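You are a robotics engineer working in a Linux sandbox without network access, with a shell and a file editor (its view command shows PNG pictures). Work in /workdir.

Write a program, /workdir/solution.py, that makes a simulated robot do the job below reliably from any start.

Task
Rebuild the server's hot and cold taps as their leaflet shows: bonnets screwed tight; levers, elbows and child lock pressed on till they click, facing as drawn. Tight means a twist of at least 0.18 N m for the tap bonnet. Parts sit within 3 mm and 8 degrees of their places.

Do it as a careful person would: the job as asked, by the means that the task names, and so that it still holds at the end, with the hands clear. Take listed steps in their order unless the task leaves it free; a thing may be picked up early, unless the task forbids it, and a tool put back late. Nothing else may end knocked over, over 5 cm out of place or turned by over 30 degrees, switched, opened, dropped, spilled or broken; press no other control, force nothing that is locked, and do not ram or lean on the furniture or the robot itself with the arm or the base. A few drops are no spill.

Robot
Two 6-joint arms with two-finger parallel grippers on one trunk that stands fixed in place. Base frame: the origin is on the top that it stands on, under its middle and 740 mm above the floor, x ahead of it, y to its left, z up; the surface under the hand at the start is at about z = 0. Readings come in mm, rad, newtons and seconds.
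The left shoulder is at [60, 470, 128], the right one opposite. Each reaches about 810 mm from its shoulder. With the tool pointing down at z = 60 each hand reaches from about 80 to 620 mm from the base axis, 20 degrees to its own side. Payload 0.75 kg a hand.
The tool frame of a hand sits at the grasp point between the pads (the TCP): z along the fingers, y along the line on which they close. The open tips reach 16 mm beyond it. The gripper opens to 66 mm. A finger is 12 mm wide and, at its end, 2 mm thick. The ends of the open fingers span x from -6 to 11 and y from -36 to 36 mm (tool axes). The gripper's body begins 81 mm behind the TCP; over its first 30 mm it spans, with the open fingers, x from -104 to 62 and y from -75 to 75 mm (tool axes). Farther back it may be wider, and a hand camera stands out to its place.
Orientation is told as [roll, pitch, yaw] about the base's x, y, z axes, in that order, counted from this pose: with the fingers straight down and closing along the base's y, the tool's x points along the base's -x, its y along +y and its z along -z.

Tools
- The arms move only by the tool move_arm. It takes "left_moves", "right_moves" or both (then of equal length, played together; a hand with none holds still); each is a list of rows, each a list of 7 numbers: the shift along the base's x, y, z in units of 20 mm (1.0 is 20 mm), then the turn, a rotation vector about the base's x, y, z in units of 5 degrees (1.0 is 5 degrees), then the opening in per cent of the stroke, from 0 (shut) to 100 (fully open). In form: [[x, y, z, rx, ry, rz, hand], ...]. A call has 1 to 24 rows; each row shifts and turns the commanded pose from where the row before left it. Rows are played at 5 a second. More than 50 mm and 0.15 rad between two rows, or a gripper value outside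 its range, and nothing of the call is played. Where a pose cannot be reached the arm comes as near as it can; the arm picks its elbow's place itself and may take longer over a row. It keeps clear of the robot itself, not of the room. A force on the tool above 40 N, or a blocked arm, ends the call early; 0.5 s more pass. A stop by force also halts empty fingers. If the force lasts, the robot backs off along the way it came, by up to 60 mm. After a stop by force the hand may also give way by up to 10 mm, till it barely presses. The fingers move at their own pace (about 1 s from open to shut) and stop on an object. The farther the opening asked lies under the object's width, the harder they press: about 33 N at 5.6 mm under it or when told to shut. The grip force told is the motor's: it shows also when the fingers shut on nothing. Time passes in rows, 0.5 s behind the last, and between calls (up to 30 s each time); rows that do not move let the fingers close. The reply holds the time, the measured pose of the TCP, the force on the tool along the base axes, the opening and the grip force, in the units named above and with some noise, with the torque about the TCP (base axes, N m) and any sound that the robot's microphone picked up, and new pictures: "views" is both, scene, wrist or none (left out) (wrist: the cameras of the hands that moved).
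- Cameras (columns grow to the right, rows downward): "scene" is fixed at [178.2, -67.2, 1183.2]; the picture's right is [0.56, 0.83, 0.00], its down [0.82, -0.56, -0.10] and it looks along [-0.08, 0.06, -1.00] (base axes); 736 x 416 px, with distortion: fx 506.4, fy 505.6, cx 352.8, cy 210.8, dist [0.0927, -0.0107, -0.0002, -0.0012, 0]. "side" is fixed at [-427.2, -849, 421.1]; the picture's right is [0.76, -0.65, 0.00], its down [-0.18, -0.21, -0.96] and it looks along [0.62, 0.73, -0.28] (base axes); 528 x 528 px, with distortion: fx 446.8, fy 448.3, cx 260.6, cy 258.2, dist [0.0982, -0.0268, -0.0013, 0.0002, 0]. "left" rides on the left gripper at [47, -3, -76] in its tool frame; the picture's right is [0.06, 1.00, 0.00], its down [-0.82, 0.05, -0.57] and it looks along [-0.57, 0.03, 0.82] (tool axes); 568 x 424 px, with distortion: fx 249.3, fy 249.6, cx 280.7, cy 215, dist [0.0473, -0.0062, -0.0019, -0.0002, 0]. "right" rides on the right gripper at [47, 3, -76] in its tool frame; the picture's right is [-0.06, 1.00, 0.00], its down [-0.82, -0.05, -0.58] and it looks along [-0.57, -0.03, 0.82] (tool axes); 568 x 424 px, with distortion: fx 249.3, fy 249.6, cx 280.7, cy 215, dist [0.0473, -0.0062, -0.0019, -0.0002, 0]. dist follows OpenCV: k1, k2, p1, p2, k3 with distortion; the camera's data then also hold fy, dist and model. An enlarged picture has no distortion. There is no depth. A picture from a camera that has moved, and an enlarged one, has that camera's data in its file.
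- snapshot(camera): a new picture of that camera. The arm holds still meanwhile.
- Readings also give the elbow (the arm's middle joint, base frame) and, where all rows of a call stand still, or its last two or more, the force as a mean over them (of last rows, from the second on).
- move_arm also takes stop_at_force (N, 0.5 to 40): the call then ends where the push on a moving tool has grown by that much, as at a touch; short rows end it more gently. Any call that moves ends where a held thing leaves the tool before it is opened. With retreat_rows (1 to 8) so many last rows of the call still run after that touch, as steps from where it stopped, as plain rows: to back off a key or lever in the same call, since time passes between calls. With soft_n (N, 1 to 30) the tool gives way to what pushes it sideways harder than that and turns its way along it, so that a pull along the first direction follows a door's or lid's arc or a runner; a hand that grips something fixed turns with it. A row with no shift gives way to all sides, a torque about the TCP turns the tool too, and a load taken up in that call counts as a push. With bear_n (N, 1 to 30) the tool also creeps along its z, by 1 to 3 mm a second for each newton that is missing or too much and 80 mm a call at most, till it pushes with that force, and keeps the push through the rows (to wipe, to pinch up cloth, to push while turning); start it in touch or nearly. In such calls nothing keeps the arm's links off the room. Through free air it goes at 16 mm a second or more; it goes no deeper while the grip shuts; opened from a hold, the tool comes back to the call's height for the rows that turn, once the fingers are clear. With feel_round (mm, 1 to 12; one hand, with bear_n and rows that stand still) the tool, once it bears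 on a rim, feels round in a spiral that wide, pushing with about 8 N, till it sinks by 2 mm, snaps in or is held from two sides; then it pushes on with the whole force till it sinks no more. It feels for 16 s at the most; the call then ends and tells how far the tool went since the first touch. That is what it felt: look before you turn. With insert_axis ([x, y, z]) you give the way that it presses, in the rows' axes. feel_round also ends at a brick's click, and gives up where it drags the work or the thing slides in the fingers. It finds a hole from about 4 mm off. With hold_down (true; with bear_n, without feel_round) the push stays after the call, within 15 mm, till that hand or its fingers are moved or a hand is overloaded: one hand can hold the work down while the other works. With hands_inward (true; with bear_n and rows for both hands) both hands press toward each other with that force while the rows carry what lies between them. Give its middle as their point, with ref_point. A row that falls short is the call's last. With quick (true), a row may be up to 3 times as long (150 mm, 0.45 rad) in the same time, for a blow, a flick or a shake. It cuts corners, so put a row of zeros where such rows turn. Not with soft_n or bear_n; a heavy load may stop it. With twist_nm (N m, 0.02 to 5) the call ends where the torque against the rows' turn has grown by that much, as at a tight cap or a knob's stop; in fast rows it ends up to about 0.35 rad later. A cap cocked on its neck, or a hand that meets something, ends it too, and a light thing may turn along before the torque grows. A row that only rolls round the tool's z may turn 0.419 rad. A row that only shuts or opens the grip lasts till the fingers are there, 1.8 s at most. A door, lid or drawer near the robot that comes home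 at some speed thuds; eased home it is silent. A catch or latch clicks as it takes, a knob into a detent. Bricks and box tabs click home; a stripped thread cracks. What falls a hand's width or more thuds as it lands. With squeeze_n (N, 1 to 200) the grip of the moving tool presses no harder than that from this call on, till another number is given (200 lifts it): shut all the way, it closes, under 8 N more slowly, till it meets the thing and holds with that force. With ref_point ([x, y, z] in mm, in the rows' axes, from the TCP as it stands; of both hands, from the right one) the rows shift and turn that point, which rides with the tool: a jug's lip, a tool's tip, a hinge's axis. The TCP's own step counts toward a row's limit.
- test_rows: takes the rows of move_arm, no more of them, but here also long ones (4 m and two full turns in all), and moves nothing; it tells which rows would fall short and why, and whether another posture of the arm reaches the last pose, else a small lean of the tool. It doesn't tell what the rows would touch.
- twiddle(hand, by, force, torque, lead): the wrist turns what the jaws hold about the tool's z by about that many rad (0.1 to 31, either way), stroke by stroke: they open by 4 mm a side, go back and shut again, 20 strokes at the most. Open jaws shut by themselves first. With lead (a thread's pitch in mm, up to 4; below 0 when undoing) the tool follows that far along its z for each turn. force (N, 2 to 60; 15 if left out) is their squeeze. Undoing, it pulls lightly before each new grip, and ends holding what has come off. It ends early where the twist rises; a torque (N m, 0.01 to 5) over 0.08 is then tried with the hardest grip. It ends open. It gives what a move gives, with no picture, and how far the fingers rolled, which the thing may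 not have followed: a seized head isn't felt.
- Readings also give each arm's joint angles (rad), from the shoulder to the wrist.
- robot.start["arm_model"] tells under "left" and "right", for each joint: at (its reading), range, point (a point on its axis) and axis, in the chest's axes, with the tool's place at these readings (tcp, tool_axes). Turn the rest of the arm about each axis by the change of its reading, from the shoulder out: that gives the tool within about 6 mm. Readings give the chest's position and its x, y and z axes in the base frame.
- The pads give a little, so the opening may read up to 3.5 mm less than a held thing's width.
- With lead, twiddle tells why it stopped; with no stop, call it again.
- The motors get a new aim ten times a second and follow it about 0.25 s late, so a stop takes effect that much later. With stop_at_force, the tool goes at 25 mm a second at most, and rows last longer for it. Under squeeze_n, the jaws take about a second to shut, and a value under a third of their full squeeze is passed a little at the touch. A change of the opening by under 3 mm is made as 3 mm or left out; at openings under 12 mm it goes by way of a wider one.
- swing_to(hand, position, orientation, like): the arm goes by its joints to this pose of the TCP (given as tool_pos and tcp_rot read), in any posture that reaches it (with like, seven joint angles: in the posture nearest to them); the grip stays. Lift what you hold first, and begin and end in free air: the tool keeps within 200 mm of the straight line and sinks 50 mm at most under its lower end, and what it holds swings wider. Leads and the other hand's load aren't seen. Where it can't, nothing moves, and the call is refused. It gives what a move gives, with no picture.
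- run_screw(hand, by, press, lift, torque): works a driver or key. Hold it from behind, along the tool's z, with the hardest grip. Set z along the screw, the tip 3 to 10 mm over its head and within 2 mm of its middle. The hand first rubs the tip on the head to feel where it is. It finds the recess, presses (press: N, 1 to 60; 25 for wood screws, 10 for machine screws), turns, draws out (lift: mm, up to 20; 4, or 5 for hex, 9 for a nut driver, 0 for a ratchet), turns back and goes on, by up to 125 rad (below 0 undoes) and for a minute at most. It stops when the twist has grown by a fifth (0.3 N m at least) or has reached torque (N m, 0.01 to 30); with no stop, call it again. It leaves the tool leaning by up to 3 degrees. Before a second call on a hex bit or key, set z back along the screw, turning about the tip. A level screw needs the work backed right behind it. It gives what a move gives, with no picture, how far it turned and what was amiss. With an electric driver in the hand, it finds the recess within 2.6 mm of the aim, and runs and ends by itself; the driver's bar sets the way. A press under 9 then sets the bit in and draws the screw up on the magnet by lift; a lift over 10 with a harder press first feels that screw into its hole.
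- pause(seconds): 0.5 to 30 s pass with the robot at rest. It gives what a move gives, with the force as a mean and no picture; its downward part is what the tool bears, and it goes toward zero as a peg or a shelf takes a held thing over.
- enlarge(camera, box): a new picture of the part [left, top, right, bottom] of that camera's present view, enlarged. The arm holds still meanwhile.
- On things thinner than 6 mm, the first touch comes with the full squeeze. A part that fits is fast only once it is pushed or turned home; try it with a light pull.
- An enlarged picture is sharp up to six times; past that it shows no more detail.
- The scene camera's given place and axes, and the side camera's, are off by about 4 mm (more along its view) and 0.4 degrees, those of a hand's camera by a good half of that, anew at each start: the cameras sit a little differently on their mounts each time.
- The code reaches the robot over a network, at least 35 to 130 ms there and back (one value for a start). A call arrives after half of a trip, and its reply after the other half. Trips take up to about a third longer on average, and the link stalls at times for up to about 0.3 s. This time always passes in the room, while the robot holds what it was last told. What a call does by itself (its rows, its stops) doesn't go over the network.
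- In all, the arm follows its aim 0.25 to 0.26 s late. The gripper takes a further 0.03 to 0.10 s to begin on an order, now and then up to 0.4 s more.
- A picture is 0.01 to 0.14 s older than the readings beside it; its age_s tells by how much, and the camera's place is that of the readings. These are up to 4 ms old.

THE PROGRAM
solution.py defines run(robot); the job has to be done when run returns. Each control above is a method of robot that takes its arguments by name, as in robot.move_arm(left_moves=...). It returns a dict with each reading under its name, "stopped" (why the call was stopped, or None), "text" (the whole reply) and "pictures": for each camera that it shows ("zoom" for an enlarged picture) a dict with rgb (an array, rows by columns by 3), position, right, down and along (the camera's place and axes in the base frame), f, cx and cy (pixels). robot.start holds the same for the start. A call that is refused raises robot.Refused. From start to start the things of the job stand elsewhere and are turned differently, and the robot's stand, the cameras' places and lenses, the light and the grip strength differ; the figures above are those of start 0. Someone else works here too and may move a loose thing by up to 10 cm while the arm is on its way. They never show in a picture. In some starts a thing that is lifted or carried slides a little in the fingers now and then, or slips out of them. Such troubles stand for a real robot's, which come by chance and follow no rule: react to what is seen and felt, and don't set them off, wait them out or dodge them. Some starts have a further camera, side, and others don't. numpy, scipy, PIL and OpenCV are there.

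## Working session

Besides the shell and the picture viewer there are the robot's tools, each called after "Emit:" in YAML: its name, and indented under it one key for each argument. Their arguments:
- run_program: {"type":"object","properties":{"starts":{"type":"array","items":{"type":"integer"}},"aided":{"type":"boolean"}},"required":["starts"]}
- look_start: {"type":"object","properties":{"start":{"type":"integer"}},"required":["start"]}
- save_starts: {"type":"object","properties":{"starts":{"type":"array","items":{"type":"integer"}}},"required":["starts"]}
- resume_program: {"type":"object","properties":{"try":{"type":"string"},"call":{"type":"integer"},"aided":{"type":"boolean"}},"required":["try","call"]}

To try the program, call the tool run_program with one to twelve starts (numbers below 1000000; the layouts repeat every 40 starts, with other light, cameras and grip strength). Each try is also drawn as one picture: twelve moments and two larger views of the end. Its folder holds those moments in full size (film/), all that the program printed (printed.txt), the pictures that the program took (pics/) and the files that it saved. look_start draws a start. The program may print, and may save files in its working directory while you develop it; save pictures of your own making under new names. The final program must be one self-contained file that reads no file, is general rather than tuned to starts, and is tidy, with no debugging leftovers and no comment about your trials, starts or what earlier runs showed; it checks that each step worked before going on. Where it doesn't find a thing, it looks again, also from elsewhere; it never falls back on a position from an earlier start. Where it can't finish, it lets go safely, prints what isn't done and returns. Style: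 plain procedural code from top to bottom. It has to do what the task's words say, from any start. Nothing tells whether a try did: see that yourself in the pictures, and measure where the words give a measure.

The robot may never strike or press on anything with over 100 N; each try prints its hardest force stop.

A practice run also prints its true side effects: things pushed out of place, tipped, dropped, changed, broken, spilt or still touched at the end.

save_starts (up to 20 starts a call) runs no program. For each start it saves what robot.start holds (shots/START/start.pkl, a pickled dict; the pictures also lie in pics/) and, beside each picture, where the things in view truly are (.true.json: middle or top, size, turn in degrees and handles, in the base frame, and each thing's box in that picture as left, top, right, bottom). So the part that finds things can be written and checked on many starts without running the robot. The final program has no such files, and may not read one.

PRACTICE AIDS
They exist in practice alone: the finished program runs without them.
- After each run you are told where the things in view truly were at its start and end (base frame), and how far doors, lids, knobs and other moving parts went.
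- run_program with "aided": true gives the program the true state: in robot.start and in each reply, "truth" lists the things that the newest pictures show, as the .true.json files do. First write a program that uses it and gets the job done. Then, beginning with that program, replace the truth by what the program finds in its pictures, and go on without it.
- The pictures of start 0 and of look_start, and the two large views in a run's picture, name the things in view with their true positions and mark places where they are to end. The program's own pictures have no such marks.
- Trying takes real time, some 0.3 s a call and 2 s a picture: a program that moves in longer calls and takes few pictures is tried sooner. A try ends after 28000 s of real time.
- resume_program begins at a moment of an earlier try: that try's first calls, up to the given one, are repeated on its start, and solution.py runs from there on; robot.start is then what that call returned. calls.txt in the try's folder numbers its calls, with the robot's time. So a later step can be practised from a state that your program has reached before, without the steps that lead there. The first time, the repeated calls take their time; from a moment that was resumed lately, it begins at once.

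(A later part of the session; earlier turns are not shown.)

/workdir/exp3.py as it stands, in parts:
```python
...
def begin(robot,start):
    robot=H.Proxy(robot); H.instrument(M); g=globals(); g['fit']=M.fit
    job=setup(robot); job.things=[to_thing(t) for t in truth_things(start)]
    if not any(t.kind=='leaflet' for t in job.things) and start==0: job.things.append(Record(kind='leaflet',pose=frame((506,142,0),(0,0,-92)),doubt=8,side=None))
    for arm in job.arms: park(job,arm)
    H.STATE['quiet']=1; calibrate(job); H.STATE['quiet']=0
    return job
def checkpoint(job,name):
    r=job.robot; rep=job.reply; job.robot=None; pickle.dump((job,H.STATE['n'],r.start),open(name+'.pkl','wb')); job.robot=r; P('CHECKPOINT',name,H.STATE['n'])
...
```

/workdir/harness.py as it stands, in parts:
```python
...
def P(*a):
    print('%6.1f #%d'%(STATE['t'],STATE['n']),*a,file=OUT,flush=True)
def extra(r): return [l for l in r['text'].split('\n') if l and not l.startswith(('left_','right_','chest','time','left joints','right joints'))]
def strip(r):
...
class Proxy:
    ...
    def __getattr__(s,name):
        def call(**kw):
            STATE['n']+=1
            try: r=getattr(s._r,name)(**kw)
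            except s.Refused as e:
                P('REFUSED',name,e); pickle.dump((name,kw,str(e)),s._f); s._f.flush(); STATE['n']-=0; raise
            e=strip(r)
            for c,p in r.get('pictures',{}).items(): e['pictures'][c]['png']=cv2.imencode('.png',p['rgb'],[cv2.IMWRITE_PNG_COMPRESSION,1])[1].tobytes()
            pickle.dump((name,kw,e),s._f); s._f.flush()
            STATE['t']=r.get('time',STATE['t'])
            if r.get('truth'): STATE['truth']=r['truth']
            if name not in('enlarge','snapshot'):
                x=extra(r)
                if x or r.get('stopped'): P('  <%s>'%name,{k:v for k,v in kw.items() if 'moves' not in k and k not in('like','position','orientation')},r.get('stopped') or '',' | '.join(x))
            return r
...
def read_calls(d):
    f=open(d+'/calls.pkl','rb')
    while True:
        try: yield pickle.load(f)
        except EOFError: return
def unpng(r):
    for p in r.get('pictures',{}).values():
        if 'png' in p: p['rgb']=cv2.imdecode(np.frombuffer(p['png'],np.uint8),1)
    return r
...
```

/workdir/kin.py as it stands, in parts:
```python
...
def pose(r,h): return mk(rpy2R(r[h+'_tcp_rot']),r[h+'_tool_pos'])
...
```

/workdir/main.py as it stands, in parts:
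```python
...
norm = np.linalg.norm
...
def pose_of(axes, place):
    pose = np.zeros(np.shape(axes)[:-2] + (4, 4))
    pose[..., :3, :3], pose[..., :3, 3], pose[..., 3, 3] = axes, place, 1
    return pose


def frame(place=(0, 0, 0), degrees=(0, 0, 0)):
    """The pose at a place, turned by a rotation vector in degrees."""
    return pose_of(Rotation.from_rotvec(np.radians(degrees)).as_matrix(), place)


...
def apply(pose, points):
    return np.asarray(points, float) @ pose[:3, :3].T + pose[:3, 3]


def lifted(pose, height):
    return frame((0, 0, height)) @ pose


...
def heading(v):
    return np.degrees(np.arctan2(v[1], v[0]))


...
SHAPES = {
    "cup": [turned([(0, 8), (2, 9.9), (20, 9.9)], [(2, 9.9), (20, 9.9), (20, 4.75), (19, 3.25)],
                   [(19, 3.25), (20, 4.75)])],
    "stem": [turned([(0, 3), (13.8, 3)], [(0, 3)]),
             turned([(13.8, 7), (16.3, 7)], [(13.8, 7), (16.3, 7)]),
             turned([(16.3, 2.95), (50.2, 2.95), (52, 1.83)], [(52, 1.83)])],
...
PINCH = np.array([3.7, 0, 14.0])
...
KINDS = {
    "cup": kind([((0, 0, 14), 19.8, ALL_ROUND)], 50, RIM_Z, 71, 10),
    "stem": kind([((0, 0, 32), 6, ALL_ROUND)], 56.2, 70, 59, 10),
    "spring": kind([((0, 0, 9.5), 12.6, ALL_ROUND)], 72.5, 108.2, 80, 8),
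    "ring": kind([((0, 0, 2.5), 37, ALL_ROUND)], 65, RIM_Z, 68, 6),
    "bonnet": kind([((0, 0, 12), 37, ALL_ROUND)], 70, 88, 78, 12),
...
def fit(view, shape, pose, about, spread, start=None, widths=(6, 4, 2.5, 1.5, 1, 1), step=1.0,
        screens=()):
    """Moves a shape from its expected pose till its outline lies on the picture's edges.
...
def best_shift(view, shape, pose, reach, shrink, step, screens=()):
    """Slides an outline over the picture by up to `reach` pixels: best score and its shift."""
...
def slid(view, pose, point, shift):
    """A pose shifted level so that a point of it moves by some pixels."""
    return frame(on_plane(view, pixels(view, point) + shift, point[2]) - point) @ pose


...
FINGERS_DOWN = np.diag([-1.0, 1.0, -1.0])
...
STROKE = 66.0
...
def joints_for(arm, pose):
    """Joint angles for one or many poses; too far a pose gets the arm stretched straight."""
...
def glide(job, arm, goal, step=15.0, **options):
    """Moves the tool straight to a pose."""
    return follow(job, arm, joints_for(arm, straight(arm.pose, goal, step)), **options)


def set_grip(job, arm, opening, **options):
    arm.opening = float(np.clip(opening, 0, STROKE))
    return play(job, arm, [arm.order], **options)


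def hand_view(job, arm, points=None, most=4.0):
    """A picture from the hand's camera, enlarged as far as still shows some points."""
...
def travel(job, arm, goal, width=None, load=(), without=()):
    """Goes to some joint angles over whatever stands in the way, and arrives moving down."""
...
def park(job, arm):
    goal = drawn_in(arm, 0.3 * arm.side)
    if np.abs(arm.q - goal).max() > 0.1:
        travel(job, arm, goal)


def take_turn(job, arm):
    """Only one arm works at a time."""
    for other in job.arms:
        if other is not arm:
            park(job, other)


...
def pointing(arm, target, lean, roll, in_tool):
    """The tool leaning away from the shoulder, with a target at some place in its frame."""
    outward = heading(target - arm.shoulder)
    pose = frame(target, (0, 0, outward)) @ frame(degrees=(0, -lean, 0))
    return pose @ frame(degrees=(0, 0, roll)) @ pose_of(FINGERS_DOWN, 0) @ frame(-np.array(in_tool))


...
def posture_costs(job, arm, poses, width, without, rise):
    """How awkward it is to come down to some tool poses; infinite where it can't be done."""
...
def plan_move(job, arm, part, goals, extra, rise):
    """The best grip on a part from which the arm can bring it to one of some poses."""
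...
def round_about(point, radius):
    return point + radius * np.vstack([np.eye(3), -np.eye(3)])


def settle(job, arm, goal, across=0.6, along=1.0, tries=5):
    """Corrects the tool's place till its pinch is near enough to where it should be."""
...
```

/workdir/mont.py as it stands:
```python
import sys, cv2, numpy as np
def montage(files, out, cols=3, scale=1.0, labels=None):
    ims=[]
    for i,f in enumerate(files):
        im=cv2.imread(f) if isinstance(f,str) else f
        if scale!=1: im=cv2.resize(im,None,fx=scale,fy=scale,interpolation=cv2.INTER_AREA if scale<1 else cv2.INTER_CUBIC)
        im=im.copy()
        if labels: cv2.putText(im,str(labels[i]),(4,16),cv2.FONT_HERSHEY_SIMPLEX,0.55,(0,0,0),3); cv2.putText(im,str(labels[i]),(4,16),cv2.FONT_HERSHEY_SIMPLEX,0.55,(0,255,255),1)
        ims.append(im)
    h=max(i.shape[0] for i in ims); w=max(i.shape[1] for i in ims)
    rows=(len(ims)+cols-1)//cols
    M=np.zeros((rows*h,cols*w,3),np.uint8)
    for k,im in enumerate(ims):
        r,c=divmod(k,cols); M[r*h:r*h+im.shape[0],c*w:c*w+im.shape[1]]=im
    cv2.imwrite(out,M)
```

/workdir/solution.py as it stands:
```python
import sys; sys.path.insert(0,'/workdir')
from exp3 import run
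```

View /workdir/tmp/a.png

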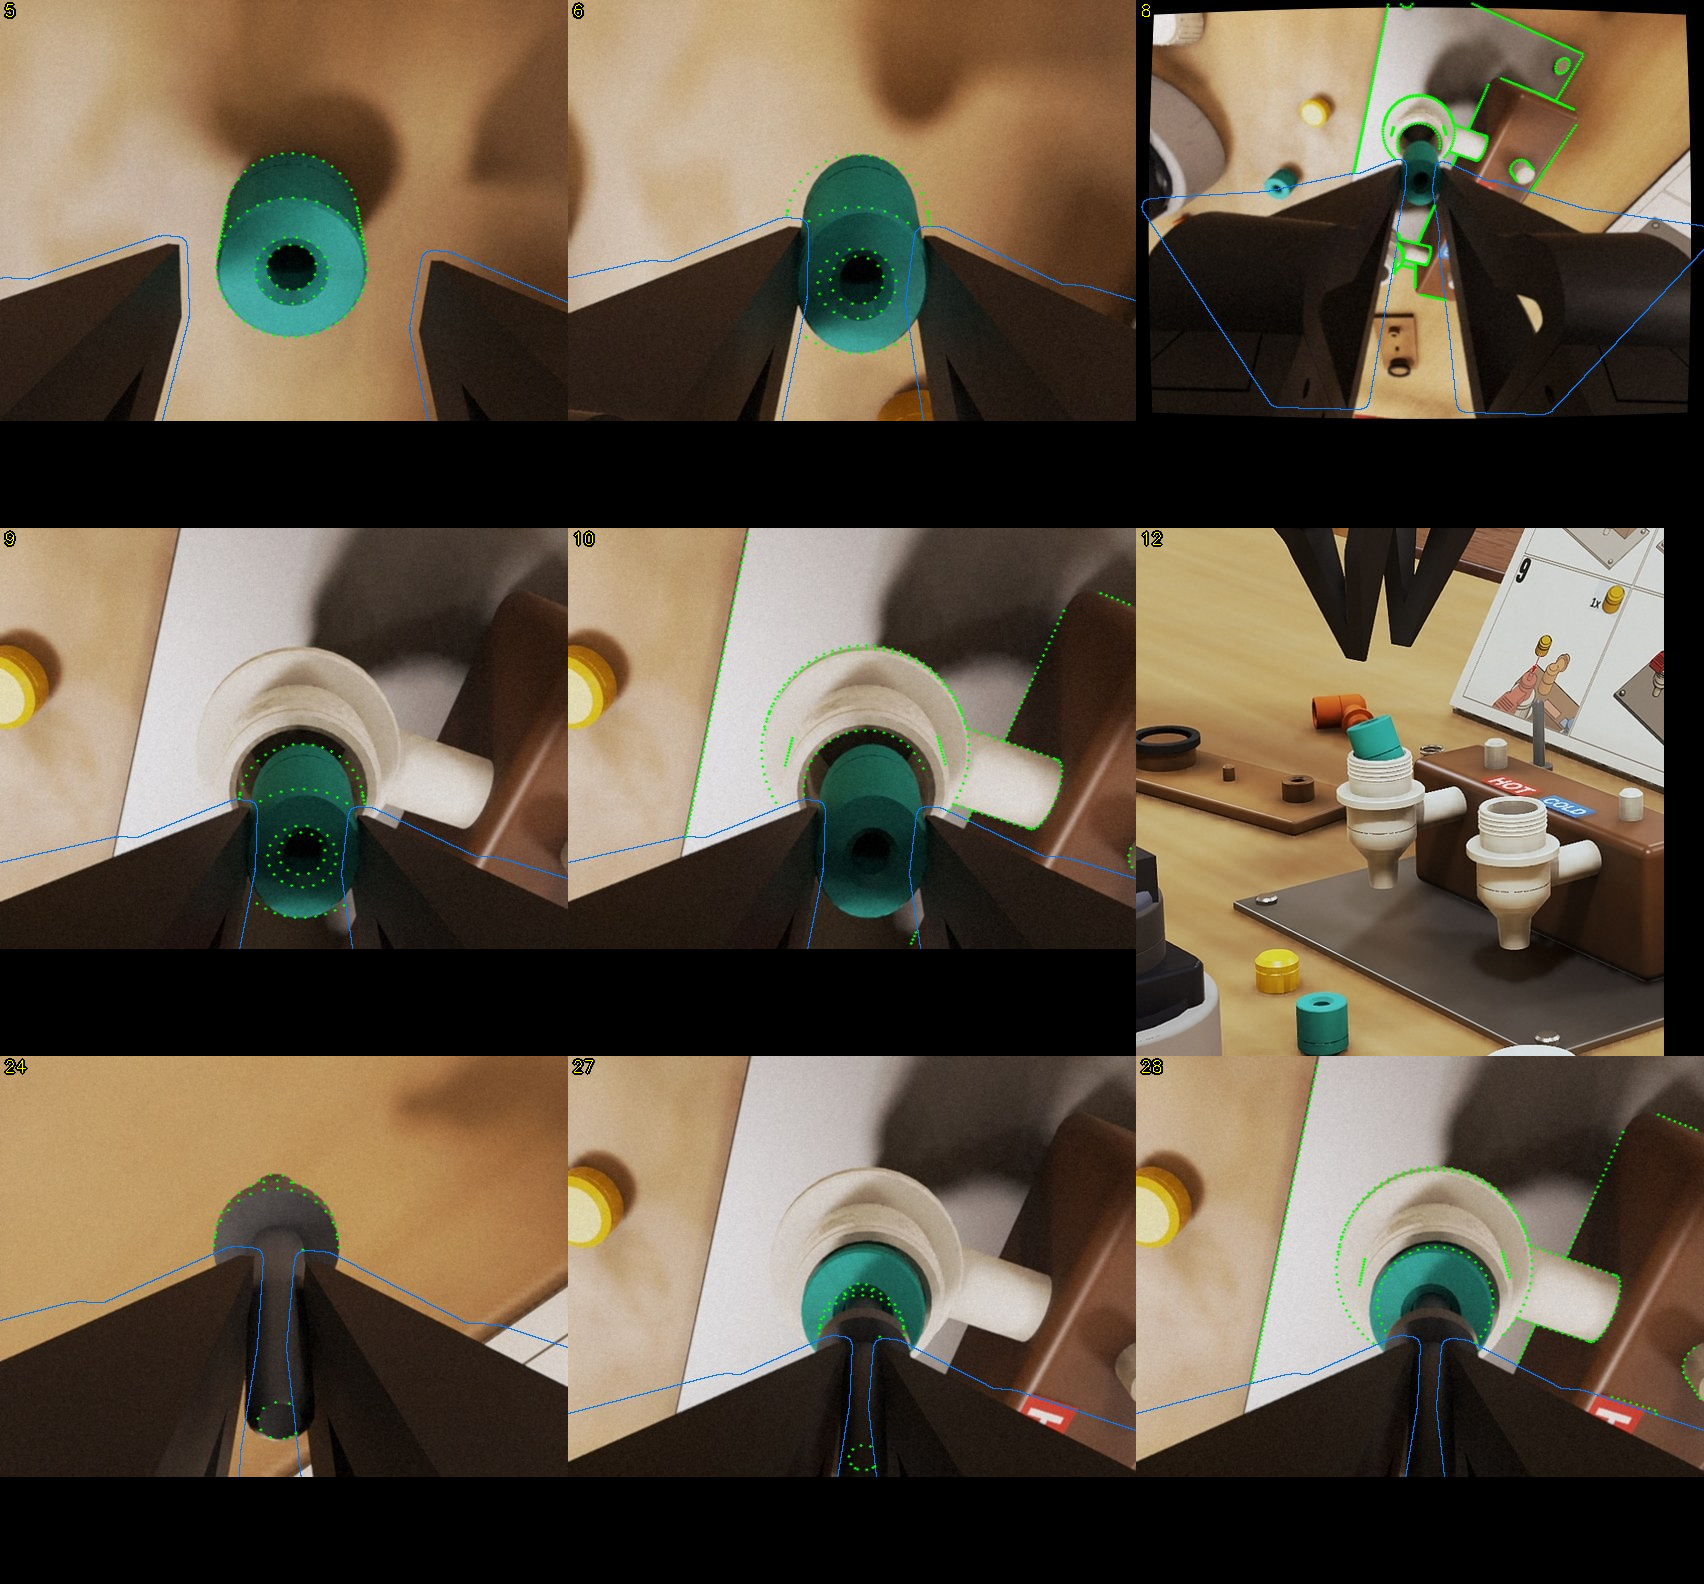

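```bash
cd /workdir && python - <<'E'
import harness as H, cv2, numpy as np
from mont import montage
C=list(H.read_calls('runs/011_start0'))
def pic(i): return list(H.unpng(C[i][2])['pictures'].values())[0]['rgb'][:,:,::-1]
def crop(i,x,y,w,g=1):
    im=pic(i)[y-w//2:y+w//2,x-w//2:x+w//2]; return cv2.resize((255*(im/255.)**g).astype(np.uint8),(600,600),interpolation=cv2.INTER_CUBIC)
montage([crop(36,298,250,240,.7),crop(44,284,212,300,.8),crop(45,290,250,240,.8),crop(45,165,440,160,.7),crop(78,295,230,240,.7),crop(88,284,212,340,.7)],'tmp/a.png',3)
E
grep -v adjust runs/011_start0/out.txt | cut -c1-220 | sed -n '100,200p' | cut -c8- | grep -v ' at [0-9]*\(\.[0-9]\)\? \[\|over\|down' | head -70
```

```text
#132 grip 12.6 9.0 [-0.6 -0.4  2.3] 0.4
#133 lifted 12.6 9.3
#134   fit42 spring q0.51 n 65 d [-0.2  0.1 -0. ] [-0.4 -2.2 -0. ] at [341.7 265.6  32.2]
#134 truth [([339.0, 261.0, 39.0], 134.0, 0, [31.0, 48.0])] est [341.4 265.7  40.2]
#136   fit43 spring q0.63 n 52 d [ 0.7 -0.   0.3] [-0.1  0.9 -0. ] at [195.6  91.6 120.2]
#136   fit44 unit q0.79 n 1097 d [-0.3 -0.1  0.4] [0.2 0.1 0.3] at [197.   42.9   0.2]
#138   fit45 spring q0.78 n 67 d [ 0.3 -0.  -0.3] [-0.1  1.3 -0. ] at [196.8  90.7 112.6]
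#138   fit46 unit q0.76 n 515 d [ 0.1 -0.3 -0.1] [-0.   0.   0.1] at [197.2  42.5  -0. ]
#139 mouth [-0.2  0.3  1.2] 0.3
#139 mouth [-0.2  0.3  1.2] 0.3 [3.3, -10.9, 2.2]
#140 lowered [-0.2  0.8  0.5] 0.1 [0.8, -1.7, 3.7] 12.5
#143   fit47 spring q0.46 n 139 d [-0.   0.  -0.3] [-0.2  0.9 -0. ] at [196.7  90.6  72.2]
#143 RESULT spring [([193.0, 89.0, 81.0], 81.0, 0, [73.0, 89.0])] tap [196.8  90.8]
#144   side pic 48
#144 == spring -1 left cost 0.4 0.1 lean 0.0 [-0.9   0.21  2.03 -0.    0.9  -0.04] [-1.29  0.53  1.22  0.    1.39  0.01]
#146   fit49 spring q0.49 n 149 d [ 0.4  0.  -1.4] [ 0.1 -0.1 -0. ] at [282.9 199.3  -1.4]
#148   fit50 spring q0.57 n 150 d [ 0.2 -0.  -0.8] [0.1 0.3 0.1] at [283.4 199.   -2.2]
#150 settled [-0.1  0.7 -0.1] 0.3
#151 grip 13.1 9.3 [ 0.   0.3 -0.5] 0.5
#152 lifted 13.1 9.4
#153   fit51 spring q0.56 n 73 d [0.2 0.1 0.3] [ 0.9  0.9 -0. ] at [283.4 198.4  28.4]
#153 truth [([280.0, 195.0, 39.0], -139.0, 0, [31.0, 47.0])] est [283.6 198.4  36.4]
#155   fit52 spring q0.77 n 53 d [0.3 0.  0.3] [ 0.  -0.6 -0. ] at [199.   -5.6 120. ]
#155   fit53 unit q0.69 n 859 d [ 0.1 -0.3 -0.1] [-0.2  0.   0. ] at [197.1  42.4  -0.3]
#157   fit54 spring q0.71 n 67 d [-0.2  0.1 -0. ] [-0.1  1.   0. ] at [196.5  -5.4 113. ]
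#157   fit55 unit q0.70 n 559 d [ 0.1 -0.2  0.1] [ 0.   0.1 -0.1] at [197.2  42.7   0.2]
#158 mouth [-0.1 -0.3 -2.2] 0.5
#163 mouth [ 0.3  0.1 -0.2] 0.2 [-3.1, 13.0, -2.8]
#164 lowered [-0.3  0.3  3.8] 0.4 [0.1, 1.2, 7.4] 13.1
#167   fit56 spring q0.25 n 139 d [0.2 0.2 1.4] [ 0.3 -0.1 -0. ] at [197.8  -5.1  74. ]
#167 RESULT spring [([193.0, 89.0, 81.0], 81.0, 0, [73.0, 89.0])] tap [197.5  -5.2]
#168   side pic 57
#168 CHECKPOINT spring 168
#168 == ring 1 left cost 0.6 0.2 lean 0.0 [-0.61 -0.23  2.53  0.    0.84 -0.03] [-1.23  0.25  1.73  0.    1.16  0.08]
#170   fit58 ring q0.70 n 436 d [ 0.2 -0.5 -1.3] [-0.1  0.   0. ] at [233.1 353.1  16.7]
#172   fit59 ring q0.69 n 436 d [ 0.2 -0.  -0.2] [-0.   0.1 -0. ] at [233.2 353.1  16.5]
#176 settled [-0.6  0.  -0.8] 0.4
#177 grip 35.5 6.9 [-0.9  0.1 -1.5] 0.6
#178   <move_arm> {} stopped in row 4 (left hand): the held thing left the tool; the commanded pose is now the measured one stopped in row 4 (left hand): the held thing left the tool; the commanded pose is now the
#178 lifted 12.6 0.1
#179   fit60 ring q0.12 n 276 d [ 0.2  0.  -0. ] [ 0.1 -0.  -0. ] at [234.2 352.   49.1]
#179 truth [([233.0, 349.0, 21.0], -80.0, 0, [18.0, 23.0])] est [234.3 351.9  51.6]
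#181   fit61 ring q0.20 n 242 d [0.1 0.  0.1] [ 0.  -0.6 -0. ] at [193.8  89.8 117.9]
#181   fit62 unit q0.80 n 814 d [-0.3 -0.1  0.1] [0.1 0.1 0.1] at [196.8  42.8  -0. ]
#183   fit63 ring q0.24 n 248 d [0.1 0.  0.1] [ 0.1 -0.1 -0. ] at [197.4  84.7 107.7]
#183   fit64 unit q0.76 n 525 d [-0.3 -0.1 -0.3] [0.2 0.2 0.1] at [196.7  43.   -0.4]
#184   <move_arm> {} stopped in row 4 (left hand): the force on the tool passed its limit at 41 N (the readings are from after the stop); the commanded pose is now the measured one stops so far: 1, the hardest at 
#184 mouth [ 1.6 -6.  26. ] 4.0
#185   <move_arm> {}  stops so far: 1, the hardest at 41 N
#186   <move_arm> {} stopped in row 5 (left hand): the force on the tool passed its limit at 46 N (the readings are from after the stop); the commanded pose is now the measured one stops so far: 2, the hardest at 
#186 mouth [ 1.4 -4.4 24.8] 3.5 [-0.4, 0.0, 4.9]
#187   <move_arm> {} stopped in row 10 (left hand): the force on the tool passed its limit at 40 N (the readings are from after the stop); the commanded pose is now the measured one stops so far: 3, the hardest at
#187 lowered [ 1.6 -5.8 40.5] 5.1 [-0.7, 3.1, 0.4] 0.0
#188   <move_arm> {}  stops so far: 3, the hardest at 46 N
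#189   <move_arm> {}  stops so far: 3, the hardest at 46 N
#190   <swing_to> {'hand': 'left'}  stops so far: 3, the hardest at 46 N
#191   fit65 ring q0.51 n 307 d [-0.1  0.9 -1.2] [-1.1  0.2  0. ] at [196.4  91.6  63.6]
#191 RESULT ring [([233.0, 349.0, 21.0], -80.0, 0, [18.0, 23.0])] tap [196.8  90.8]
#192   side pic 66
#193   <move_arm> {}  stops so far: 3, the hardest at 46 N
#193 == ring -1 right cost 0.4 0.0 lean 0.0 [0.69 0.02 2.25 0.   0.87 0.06] [ 1.28  0.51  1.32 -0.    1.31 -0.03]
#194   <move_arm> {}  stops so far: 3, the hardest at 46 N
#195   fit67 ring q0.44 n 441 d [-2.6 -1.7  1.8] [-0.2  0.3 -0. ] at [ 295.7 -281.8   19.8]
#196   <move_arm> {}  stops so far: 3, the hardest at 46 N
#197   fit68 ring q0.66 n 435 d [ 0.5  0.1 -1.9] [ 0.2 -0.4  0. ] at [ 295.5 -281.5   18. ]
#198   <move_arm> {}  stops so far: 3, the hardest at 46 N
#199   <move_arm> {}  stops so far: 3, the hardest at 46 N
#200   <move_arm> {}  stops so far: 3, the hardest at 46 N
#201   <move_arm> {}  stops so far: 3, the hardest at 46 N
#202   <move_arm> {}  stops so far: 3, the hardest at 46 N
```

View /workdir/tmp/a.png

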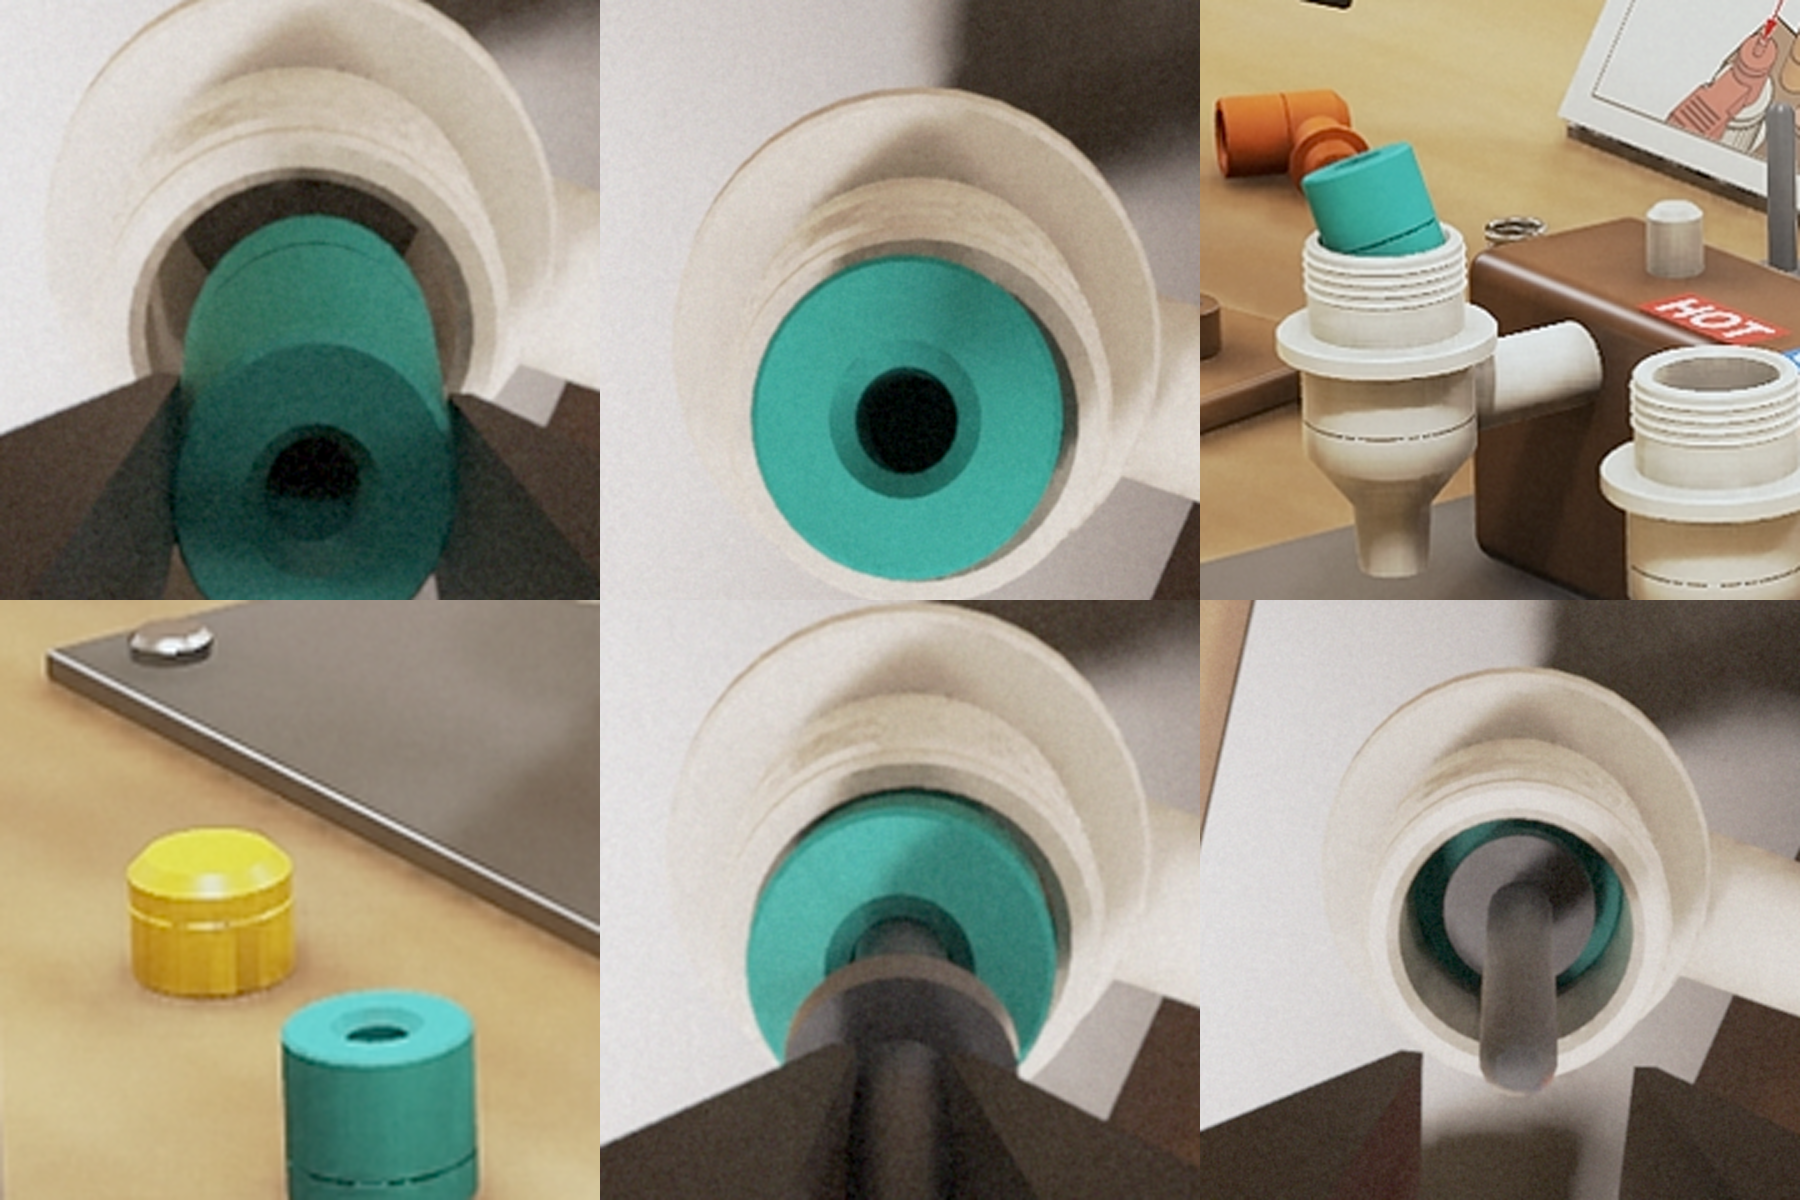

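```bash
cd /workdir && python - <<'E'
s=open('harness.py').read()
s=s.replace("not l.startswith(('left_',","not l.startswith(('stops so far','left_',").replace("r.get('stopped') or '',' | '.join(x))","' | '.join(x).replace('; the commanded pose is now the measured one',' [cmd=meas]').replace('(the readings are from after the stop)',''))")
open('harness.py','w').write(s)
E
cat > exp4.py <<'E'
from exp3 import *
def lying(t,up): return frame(t.centre*[1,1,0]+[0,0,9],(0,0,up[0]))@frame(degrees=(90*up[1],0,0))@frame((-10,0,-14))
def shots(job,arm,part,mid,specs,store):
    for lean,az,dist in specs:
        yaws=np.arange(-180,180,10) if az is None else az+np.array([0,10,-10,20,-20])
        Ts=np.array([frame(mid,(0,0,y))@frame(degrees=(0,-lean,0))@pose_of(FINGERS_DOWN,0)@frame((-3,0,-dist)) for y in yaws])
        c=posture_costs(job,arm,Ts,STROKE,[],15)
        if c.min()==np.inf: P('skip',part.kind,lean,az); continue
        T=Ts[c.argmin()]; travel(job,arm,joints_for(arm,T),STROKE)
        v=hand_view(job,arm,round_about(mid,34 if 'lever' in part.kind else 24 if part.kind!='stem' else 30),most=5)
        store.append((part.kind,id(part),part.pose,H.STATE['n'],v.pose,v.mask))
        yield v
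def run(robot):
    job=begin(robot,0); store=[]; L,R=job.arms
    checkpoint(job,'cal')
    def near(k,x,y): return min((t for t in job.things if t.kind==k),key=lambda t:norm(t.centre[:2]-[x,y]))
    items=[(L,near('cup',96,118)),(L,near('lock',0,0)),(L,near('blue lever',0,0)),(L,near('ring',232,350)),(L,near('spring',339,261)),(L,near('stem',361,198)),(L,near('elbow',350,362)),(R,near('ring',286,-285)),(R,near('stem',191,-127)),(R,near('bonnet',121,-113)),(R,near('red lever',0,0))]
    for arm,part in items:
        take_turn(job,arm); mid=part.centre+[4,3,0]; h=part.centre[2]*2 if part.kind!='ring' else 10
        d=h/2+36; specs=[(0,None,d),(-22,None,d),(38,None,d+5)]
        if part.kind in('elbow','red lever','blue lever'):
            a=heading(mid-arm.shoulder); specs+=[(25,a+70,d+5),(25,a-70,d+5),(-15,a+80,d)]
        for i,v in enumerate(shots(job,arm,part,mid,specs,store)):
            if i==0:
                S=SHAPES[part.kind]; sc=v.f/130
                if part.kind=='elbow': c=[lying(part,(y,u)) for y in range(0,360,8) for u in (1,-1)]
                elif 'lever' in part.kind: c=[part.pose,frame(part.centre,(0,0,180))@frame(-part.centre)@part.pose]
                else: c=[part.pose]
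                r=[best_shift(v,S,T,12*sc,3,1.5)+(T,) for T in c]; s,sh,T=max(r,key=lambda x:x[0]); T=slid(v,T,mid,sh)
                part.pose=M.fit(v,S,T,frame(mid),(4,4,.3,.2,.2,6)).pose; store[-1]=store[-1][:2]+(part.pose,)+store[-1][3:]
    pickle.dump(store,open('store.pkl','wb')); checkpoint(job,'shots')
    for arm,part in items:
        if part.kind not in('cup','lock','blue lever','bonnet'): continue
        other=R if arm is L else L; s=arm.side; spec=KINDS[part.kind]
        plan=plan_move(job,arm,part,part.pose[None],0,30); take_turn(job,arm); goal=part.pose@plan.way.grip
        travel(job,arm,joints_for(arm,lifted(goal,40)),plan.way.width+12); glide(job,arm,lifted(goal,12),8); glide(job,arm,lifted(goal,1),4); settle(job,arm,goal)
        set_grip(job,arm,0,squeeze_n=3 if part.kind=='cup' else 12); P(part.kind,'width',arm.width,job.reply[arm.hand+'_gripper_force']); glide(job,arm,lifted(goal,40),10)
        v=hand_view(job,arm,round_about(apply(arm.pose,PINCH),25)); H.STATE['k']+=1; H.cv2.imwrite('fits/%03d.jpg'%H.STATE['k'],v.rgb[:,:,::-1]); P('held pic',H.STATE['k'],arm.width)
        p=np.array([220,s*60,330.]); travel(job,arm,joints_for(arm,pointing(arm,p,60,0,PINCH)))
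        travel(job,other,joints_for(other,pointing(other,np.array([190,-s*110,235.]),85,0,PINCH)))
        v=hand_view(job,other,round_about(apply(arm.pose,PINCH+[0,0,8]),26),most=6); H.STATE['k']+=1; H.cv2.imwrite('fits/%03d.jpg'%H.STATE['k'],v.rgb[:,:,::-1]); P('under pic',H.STATE['k'])
        park(job,other); travel(job,arm,joints_for(arm,lifted(goal,40))); glide(job,arm,lifted(goal,10),8); glide(job,arm,goal,3); set_grip(job,arm,plan.way.width+12); glide(job,arm,lifted(goal,40),10)
E
echo "import sys; sys.path.insert(0,'/workdir')
from exp4 import run" > solution.py
```

```text
(no output)
```

Emit:
run_program:
  starts: [0]

```text
start 0: the program ran to its end; ended at 431 s after 201 calls; force stops 0; side effects: none; picture: runs/012_start0/film.png
truly, at the start (base frame, mm): valve cup middle [96.0, 118.0, 10.0], turned -171.0 degrees; valve stem middle [361.0, 198.0, 26.0], turned 149.0 degrees; valve spring middle [339.0, 261.0, 8.0], turned 134.0 degrees; sealing ring middle [232.0, 350.0, 21.0], turned -78.0 degrees; valve cup middle [100.0, -5.0, 10.0], turned 144.0 degrees; valve stem middle [191.0, -127.0, 26.0], turned -122.0 degrees; valve spring middle [279.0, 195.0, 8.0], turned -139.0 degrees; sealing ring middle [286.0, -285.0, 21.0], turned -69.0 degrees; tap bonnet middle [28.0, 94.0, 12.0], turned 93.0 degrees; red tap lever middle [6.0, -300.0, 13.0], turned -27.0 degrees; inlet elbow middle [350.0, 362.0, 8.0], turned -113.0 degrees; tap bonnet middle [121.0, -113.0, 12.0], turned -75.0 degrees; blue tap lever middle [45.0, 306.0, 10.0], turned -4.0 degrees; inlet elbow middle [22.0, -90.0, 8.0], turned 131.0 degrees; child lock button middle [121.0, 62.0, 7.0], turned 55.0 degrees; tap parts block middle [242.0, 303.0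, 10.0], turned -78.0 degrees
truly, at the end (base frame, mm): valve cup middle [96.0, 120.0, 10.0], turned -171.0 degrees; valve stem middle [361.0, 198.0, 26.0], turned 149.0 degrees; valve spring middle [339.0, 261.0, 8.0], turned 134.0 degrees; sealing ring middle [232.0, 350.0, 21.0], turned -78.0 degrees; valve cup middle [100.0, -5.0, 10.0], turned 144.0 degrees; valve stem middle [191.0, -127.0, 26.0], turned -122.0 degrees; valve spring middle [279.0, 195.0, 8.0], turned -139.0 degrees; sealing ring middle [286.0, -285.0, 21.0], turned -69.0 degrees; tap bonnet middle [28.0, 94.0, 12.0], turned 93.0 degrees; red tap lever middle [6.0, -300.0, 13.0], turned -27.0 degrees; inlet elbow middle [350.0, 362.0, 8.0], turned -113.0 degrees; tap bonnet middle [121.0, -113.0, 12.0], turned -69.0 degrees; blue tap lever middle [45.0, 306.0, 10.0], turned -4.0 degrees; inlet elbow middle [22.0, -90.0, 8.0], turned 131.0 degrees; child lock button middle [122.0, 60.0, 7.0], turned 55.0 degrees; tap parts block middle [269.0, -240.0, 10.0], turned -69.0 degrees
```

```bash
cd /workdir && grep -v adjust runs/012_start0/out.txt | cut -c1-200 | sed -n '4,200p' | cut -c8- | head -60
```

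```text
#20 CHECKPOINT cal 20
#25   fit4 cup q0.85 n 178 d [-0.2  0.2  0.2] [-0.1 -0.1 -0. ] at [ 99.8 120.5   0.2]
#31   fit5 lock q0.83 n 149 d [-0.   0.1  0.1] [-0. -0.  0.] at [126.2  64.    0.1]
#37   fit6 blue lever q0.55 n 257 d [-0.  -0.6 -0.1] [-0.1 -0.   0.2] at [ 47.8 327.7  -0.1]
#40   <move_arm> {} left hand out of reach, approached as far as the arm can: row 18 (row 18: the arm would meet the robot's body; short by 7.0 mm and 0.017 rad)
#42   <move_arm> {} left hand out of reach, approached as far as the arm can: row 7 (row 7: the arm would meet the robot's body; short by 11.0 mm and 0.0 rad)
#51   fit7 ring q0.43 n 237 d [-0.4  0.   0. ] [-0. -0.  0.] at [232.6 353.5  18. ]
#57   fit8 spring q0.44 n 90 d [ 0.4 -0.  -0. ] [-0. -0. -0.] at [341.7 265.2  -0. ]
#64   fit9 stem q0.79 n 140 d [-0.  -0.1  0.1] [-0.1 -0.   0. ] at [364.1 202.6   0.1]
#70   fit10 elbow q0.45 n 337 d [-0.3 -0.2 -0.1] [-0.  -0.1 -1.9] at [341.5 381.5   8.9]
#83   fit11 ring q0.21 n 230 d [-0.6 -0.1  0. ] [-0. -0.  0.] at [ 297.3 -280.6   18. ]
#89   fit12 stem q0.75 n 141 d [-0.4 -0.3  0.1] [-0.  -0.1 -0. ] at [ 198.6 -123.7    0.1]
#95   fit13 bonnet q0.73 n 220 d [-0.4 -0.1  0.1] [ 0.  -0.1 -0. ] at [ 127.7 -110.9    0.1]
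#101   fit14 red lever q0.67 n 239 d [ 0.4  0.2 -0.2] [ 0.  -0.   0.5] at [  22.8 -280.1   -0.1]
#112 CHECKPOINT shots 112
#121 cup width 17.4 3.9
#123 held pic 15 17.6
#126   <move_arm> {} right hand out of reach, approached as far as the arm can: row 11 (row 11: joint 4, 6 at its end (1 is at the shoulder); short by 5.0 mm and 0.052 rad)
#127 under pic 16
#143 lock width 17.4 9.6
#145 held pic 17 17.4
#148   <move_arm> {} right hand out of reach, approached as far as the arm can: row 11 (row 11: joint 4, 6 at its end (1 is at the shoulder); short by 7.0 mm and 0.052 rad)
#149 under pic 18
#166 blue lever width 21.1 10.2
#168 held pic 19 21.1
#171   <move_arm> {} right hand out of reach, approached as far as the arm can: row 11 (row 11: joint 4, 6 at its end (1 is at the shoulder); short by 6.0 mm and 0.052 rad)
#172 under pic 20
#186 bonnet width 36.6 10.0
#188 held pic 21 36.6
#192   <move_arm> {} left hand out of reach, approached as far as the arm can: row 1 (row 1: joint 4, 6 at its end (1 is at the shoulder); short by 7.0 mm and 0.052 rad)
#193 under pic 22
```

```bash
cd /workdir && ls && wc -l src/*.py *.py
```

```text
__pycache__
build.py
dev.py
exp1.py
exp2.py
exp3.py
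exp4.py
fixm.py
harness.py
kin.py
lg.py
main.py
mont.py
partm.py
pics
runs
sf.py
shapefit.py
shots
solution.py
src
start0
t1.py
t10.py
t11.py
t12.py
t13.py
t14.py
t2.py
t3.py
t4.py
t5.py
t6.py
t7.py
t8.py
t9.py
tmp
vis.py
   160 src/a_geometry.py
   113 src/b_models.py
   160 src/c_vision.py
   218 src/d_arms.py
   111 src/e_room.py
    90 src/f_calibration.py
    86 src/h_planning.py
    49 src/i_handling.py
     4 build.py
    61 dev.py
    30 exp1.py
    15 exp2.py
   104 exp3.py
    42 exp4.py
    13 fixm.py
    80 harness.py
    44 kin.py
     8 lg.py
   986 main.py
    15 mont.py
    26 partm.py
     5 sf.py
    30 shapefit.py
     2 solution.py
    12 t1.py
    37 t10.py
    20 t11.py
    12 t12.py
    21 t13.py
    14 t14.py
    23 t2.py
    34 t3.py
    21 t4.py
    16 t5.py
    26 t6.py
    10 t7.py
    17 t8.py
    25 t9.py
   147 vis.py
  2887 total
```

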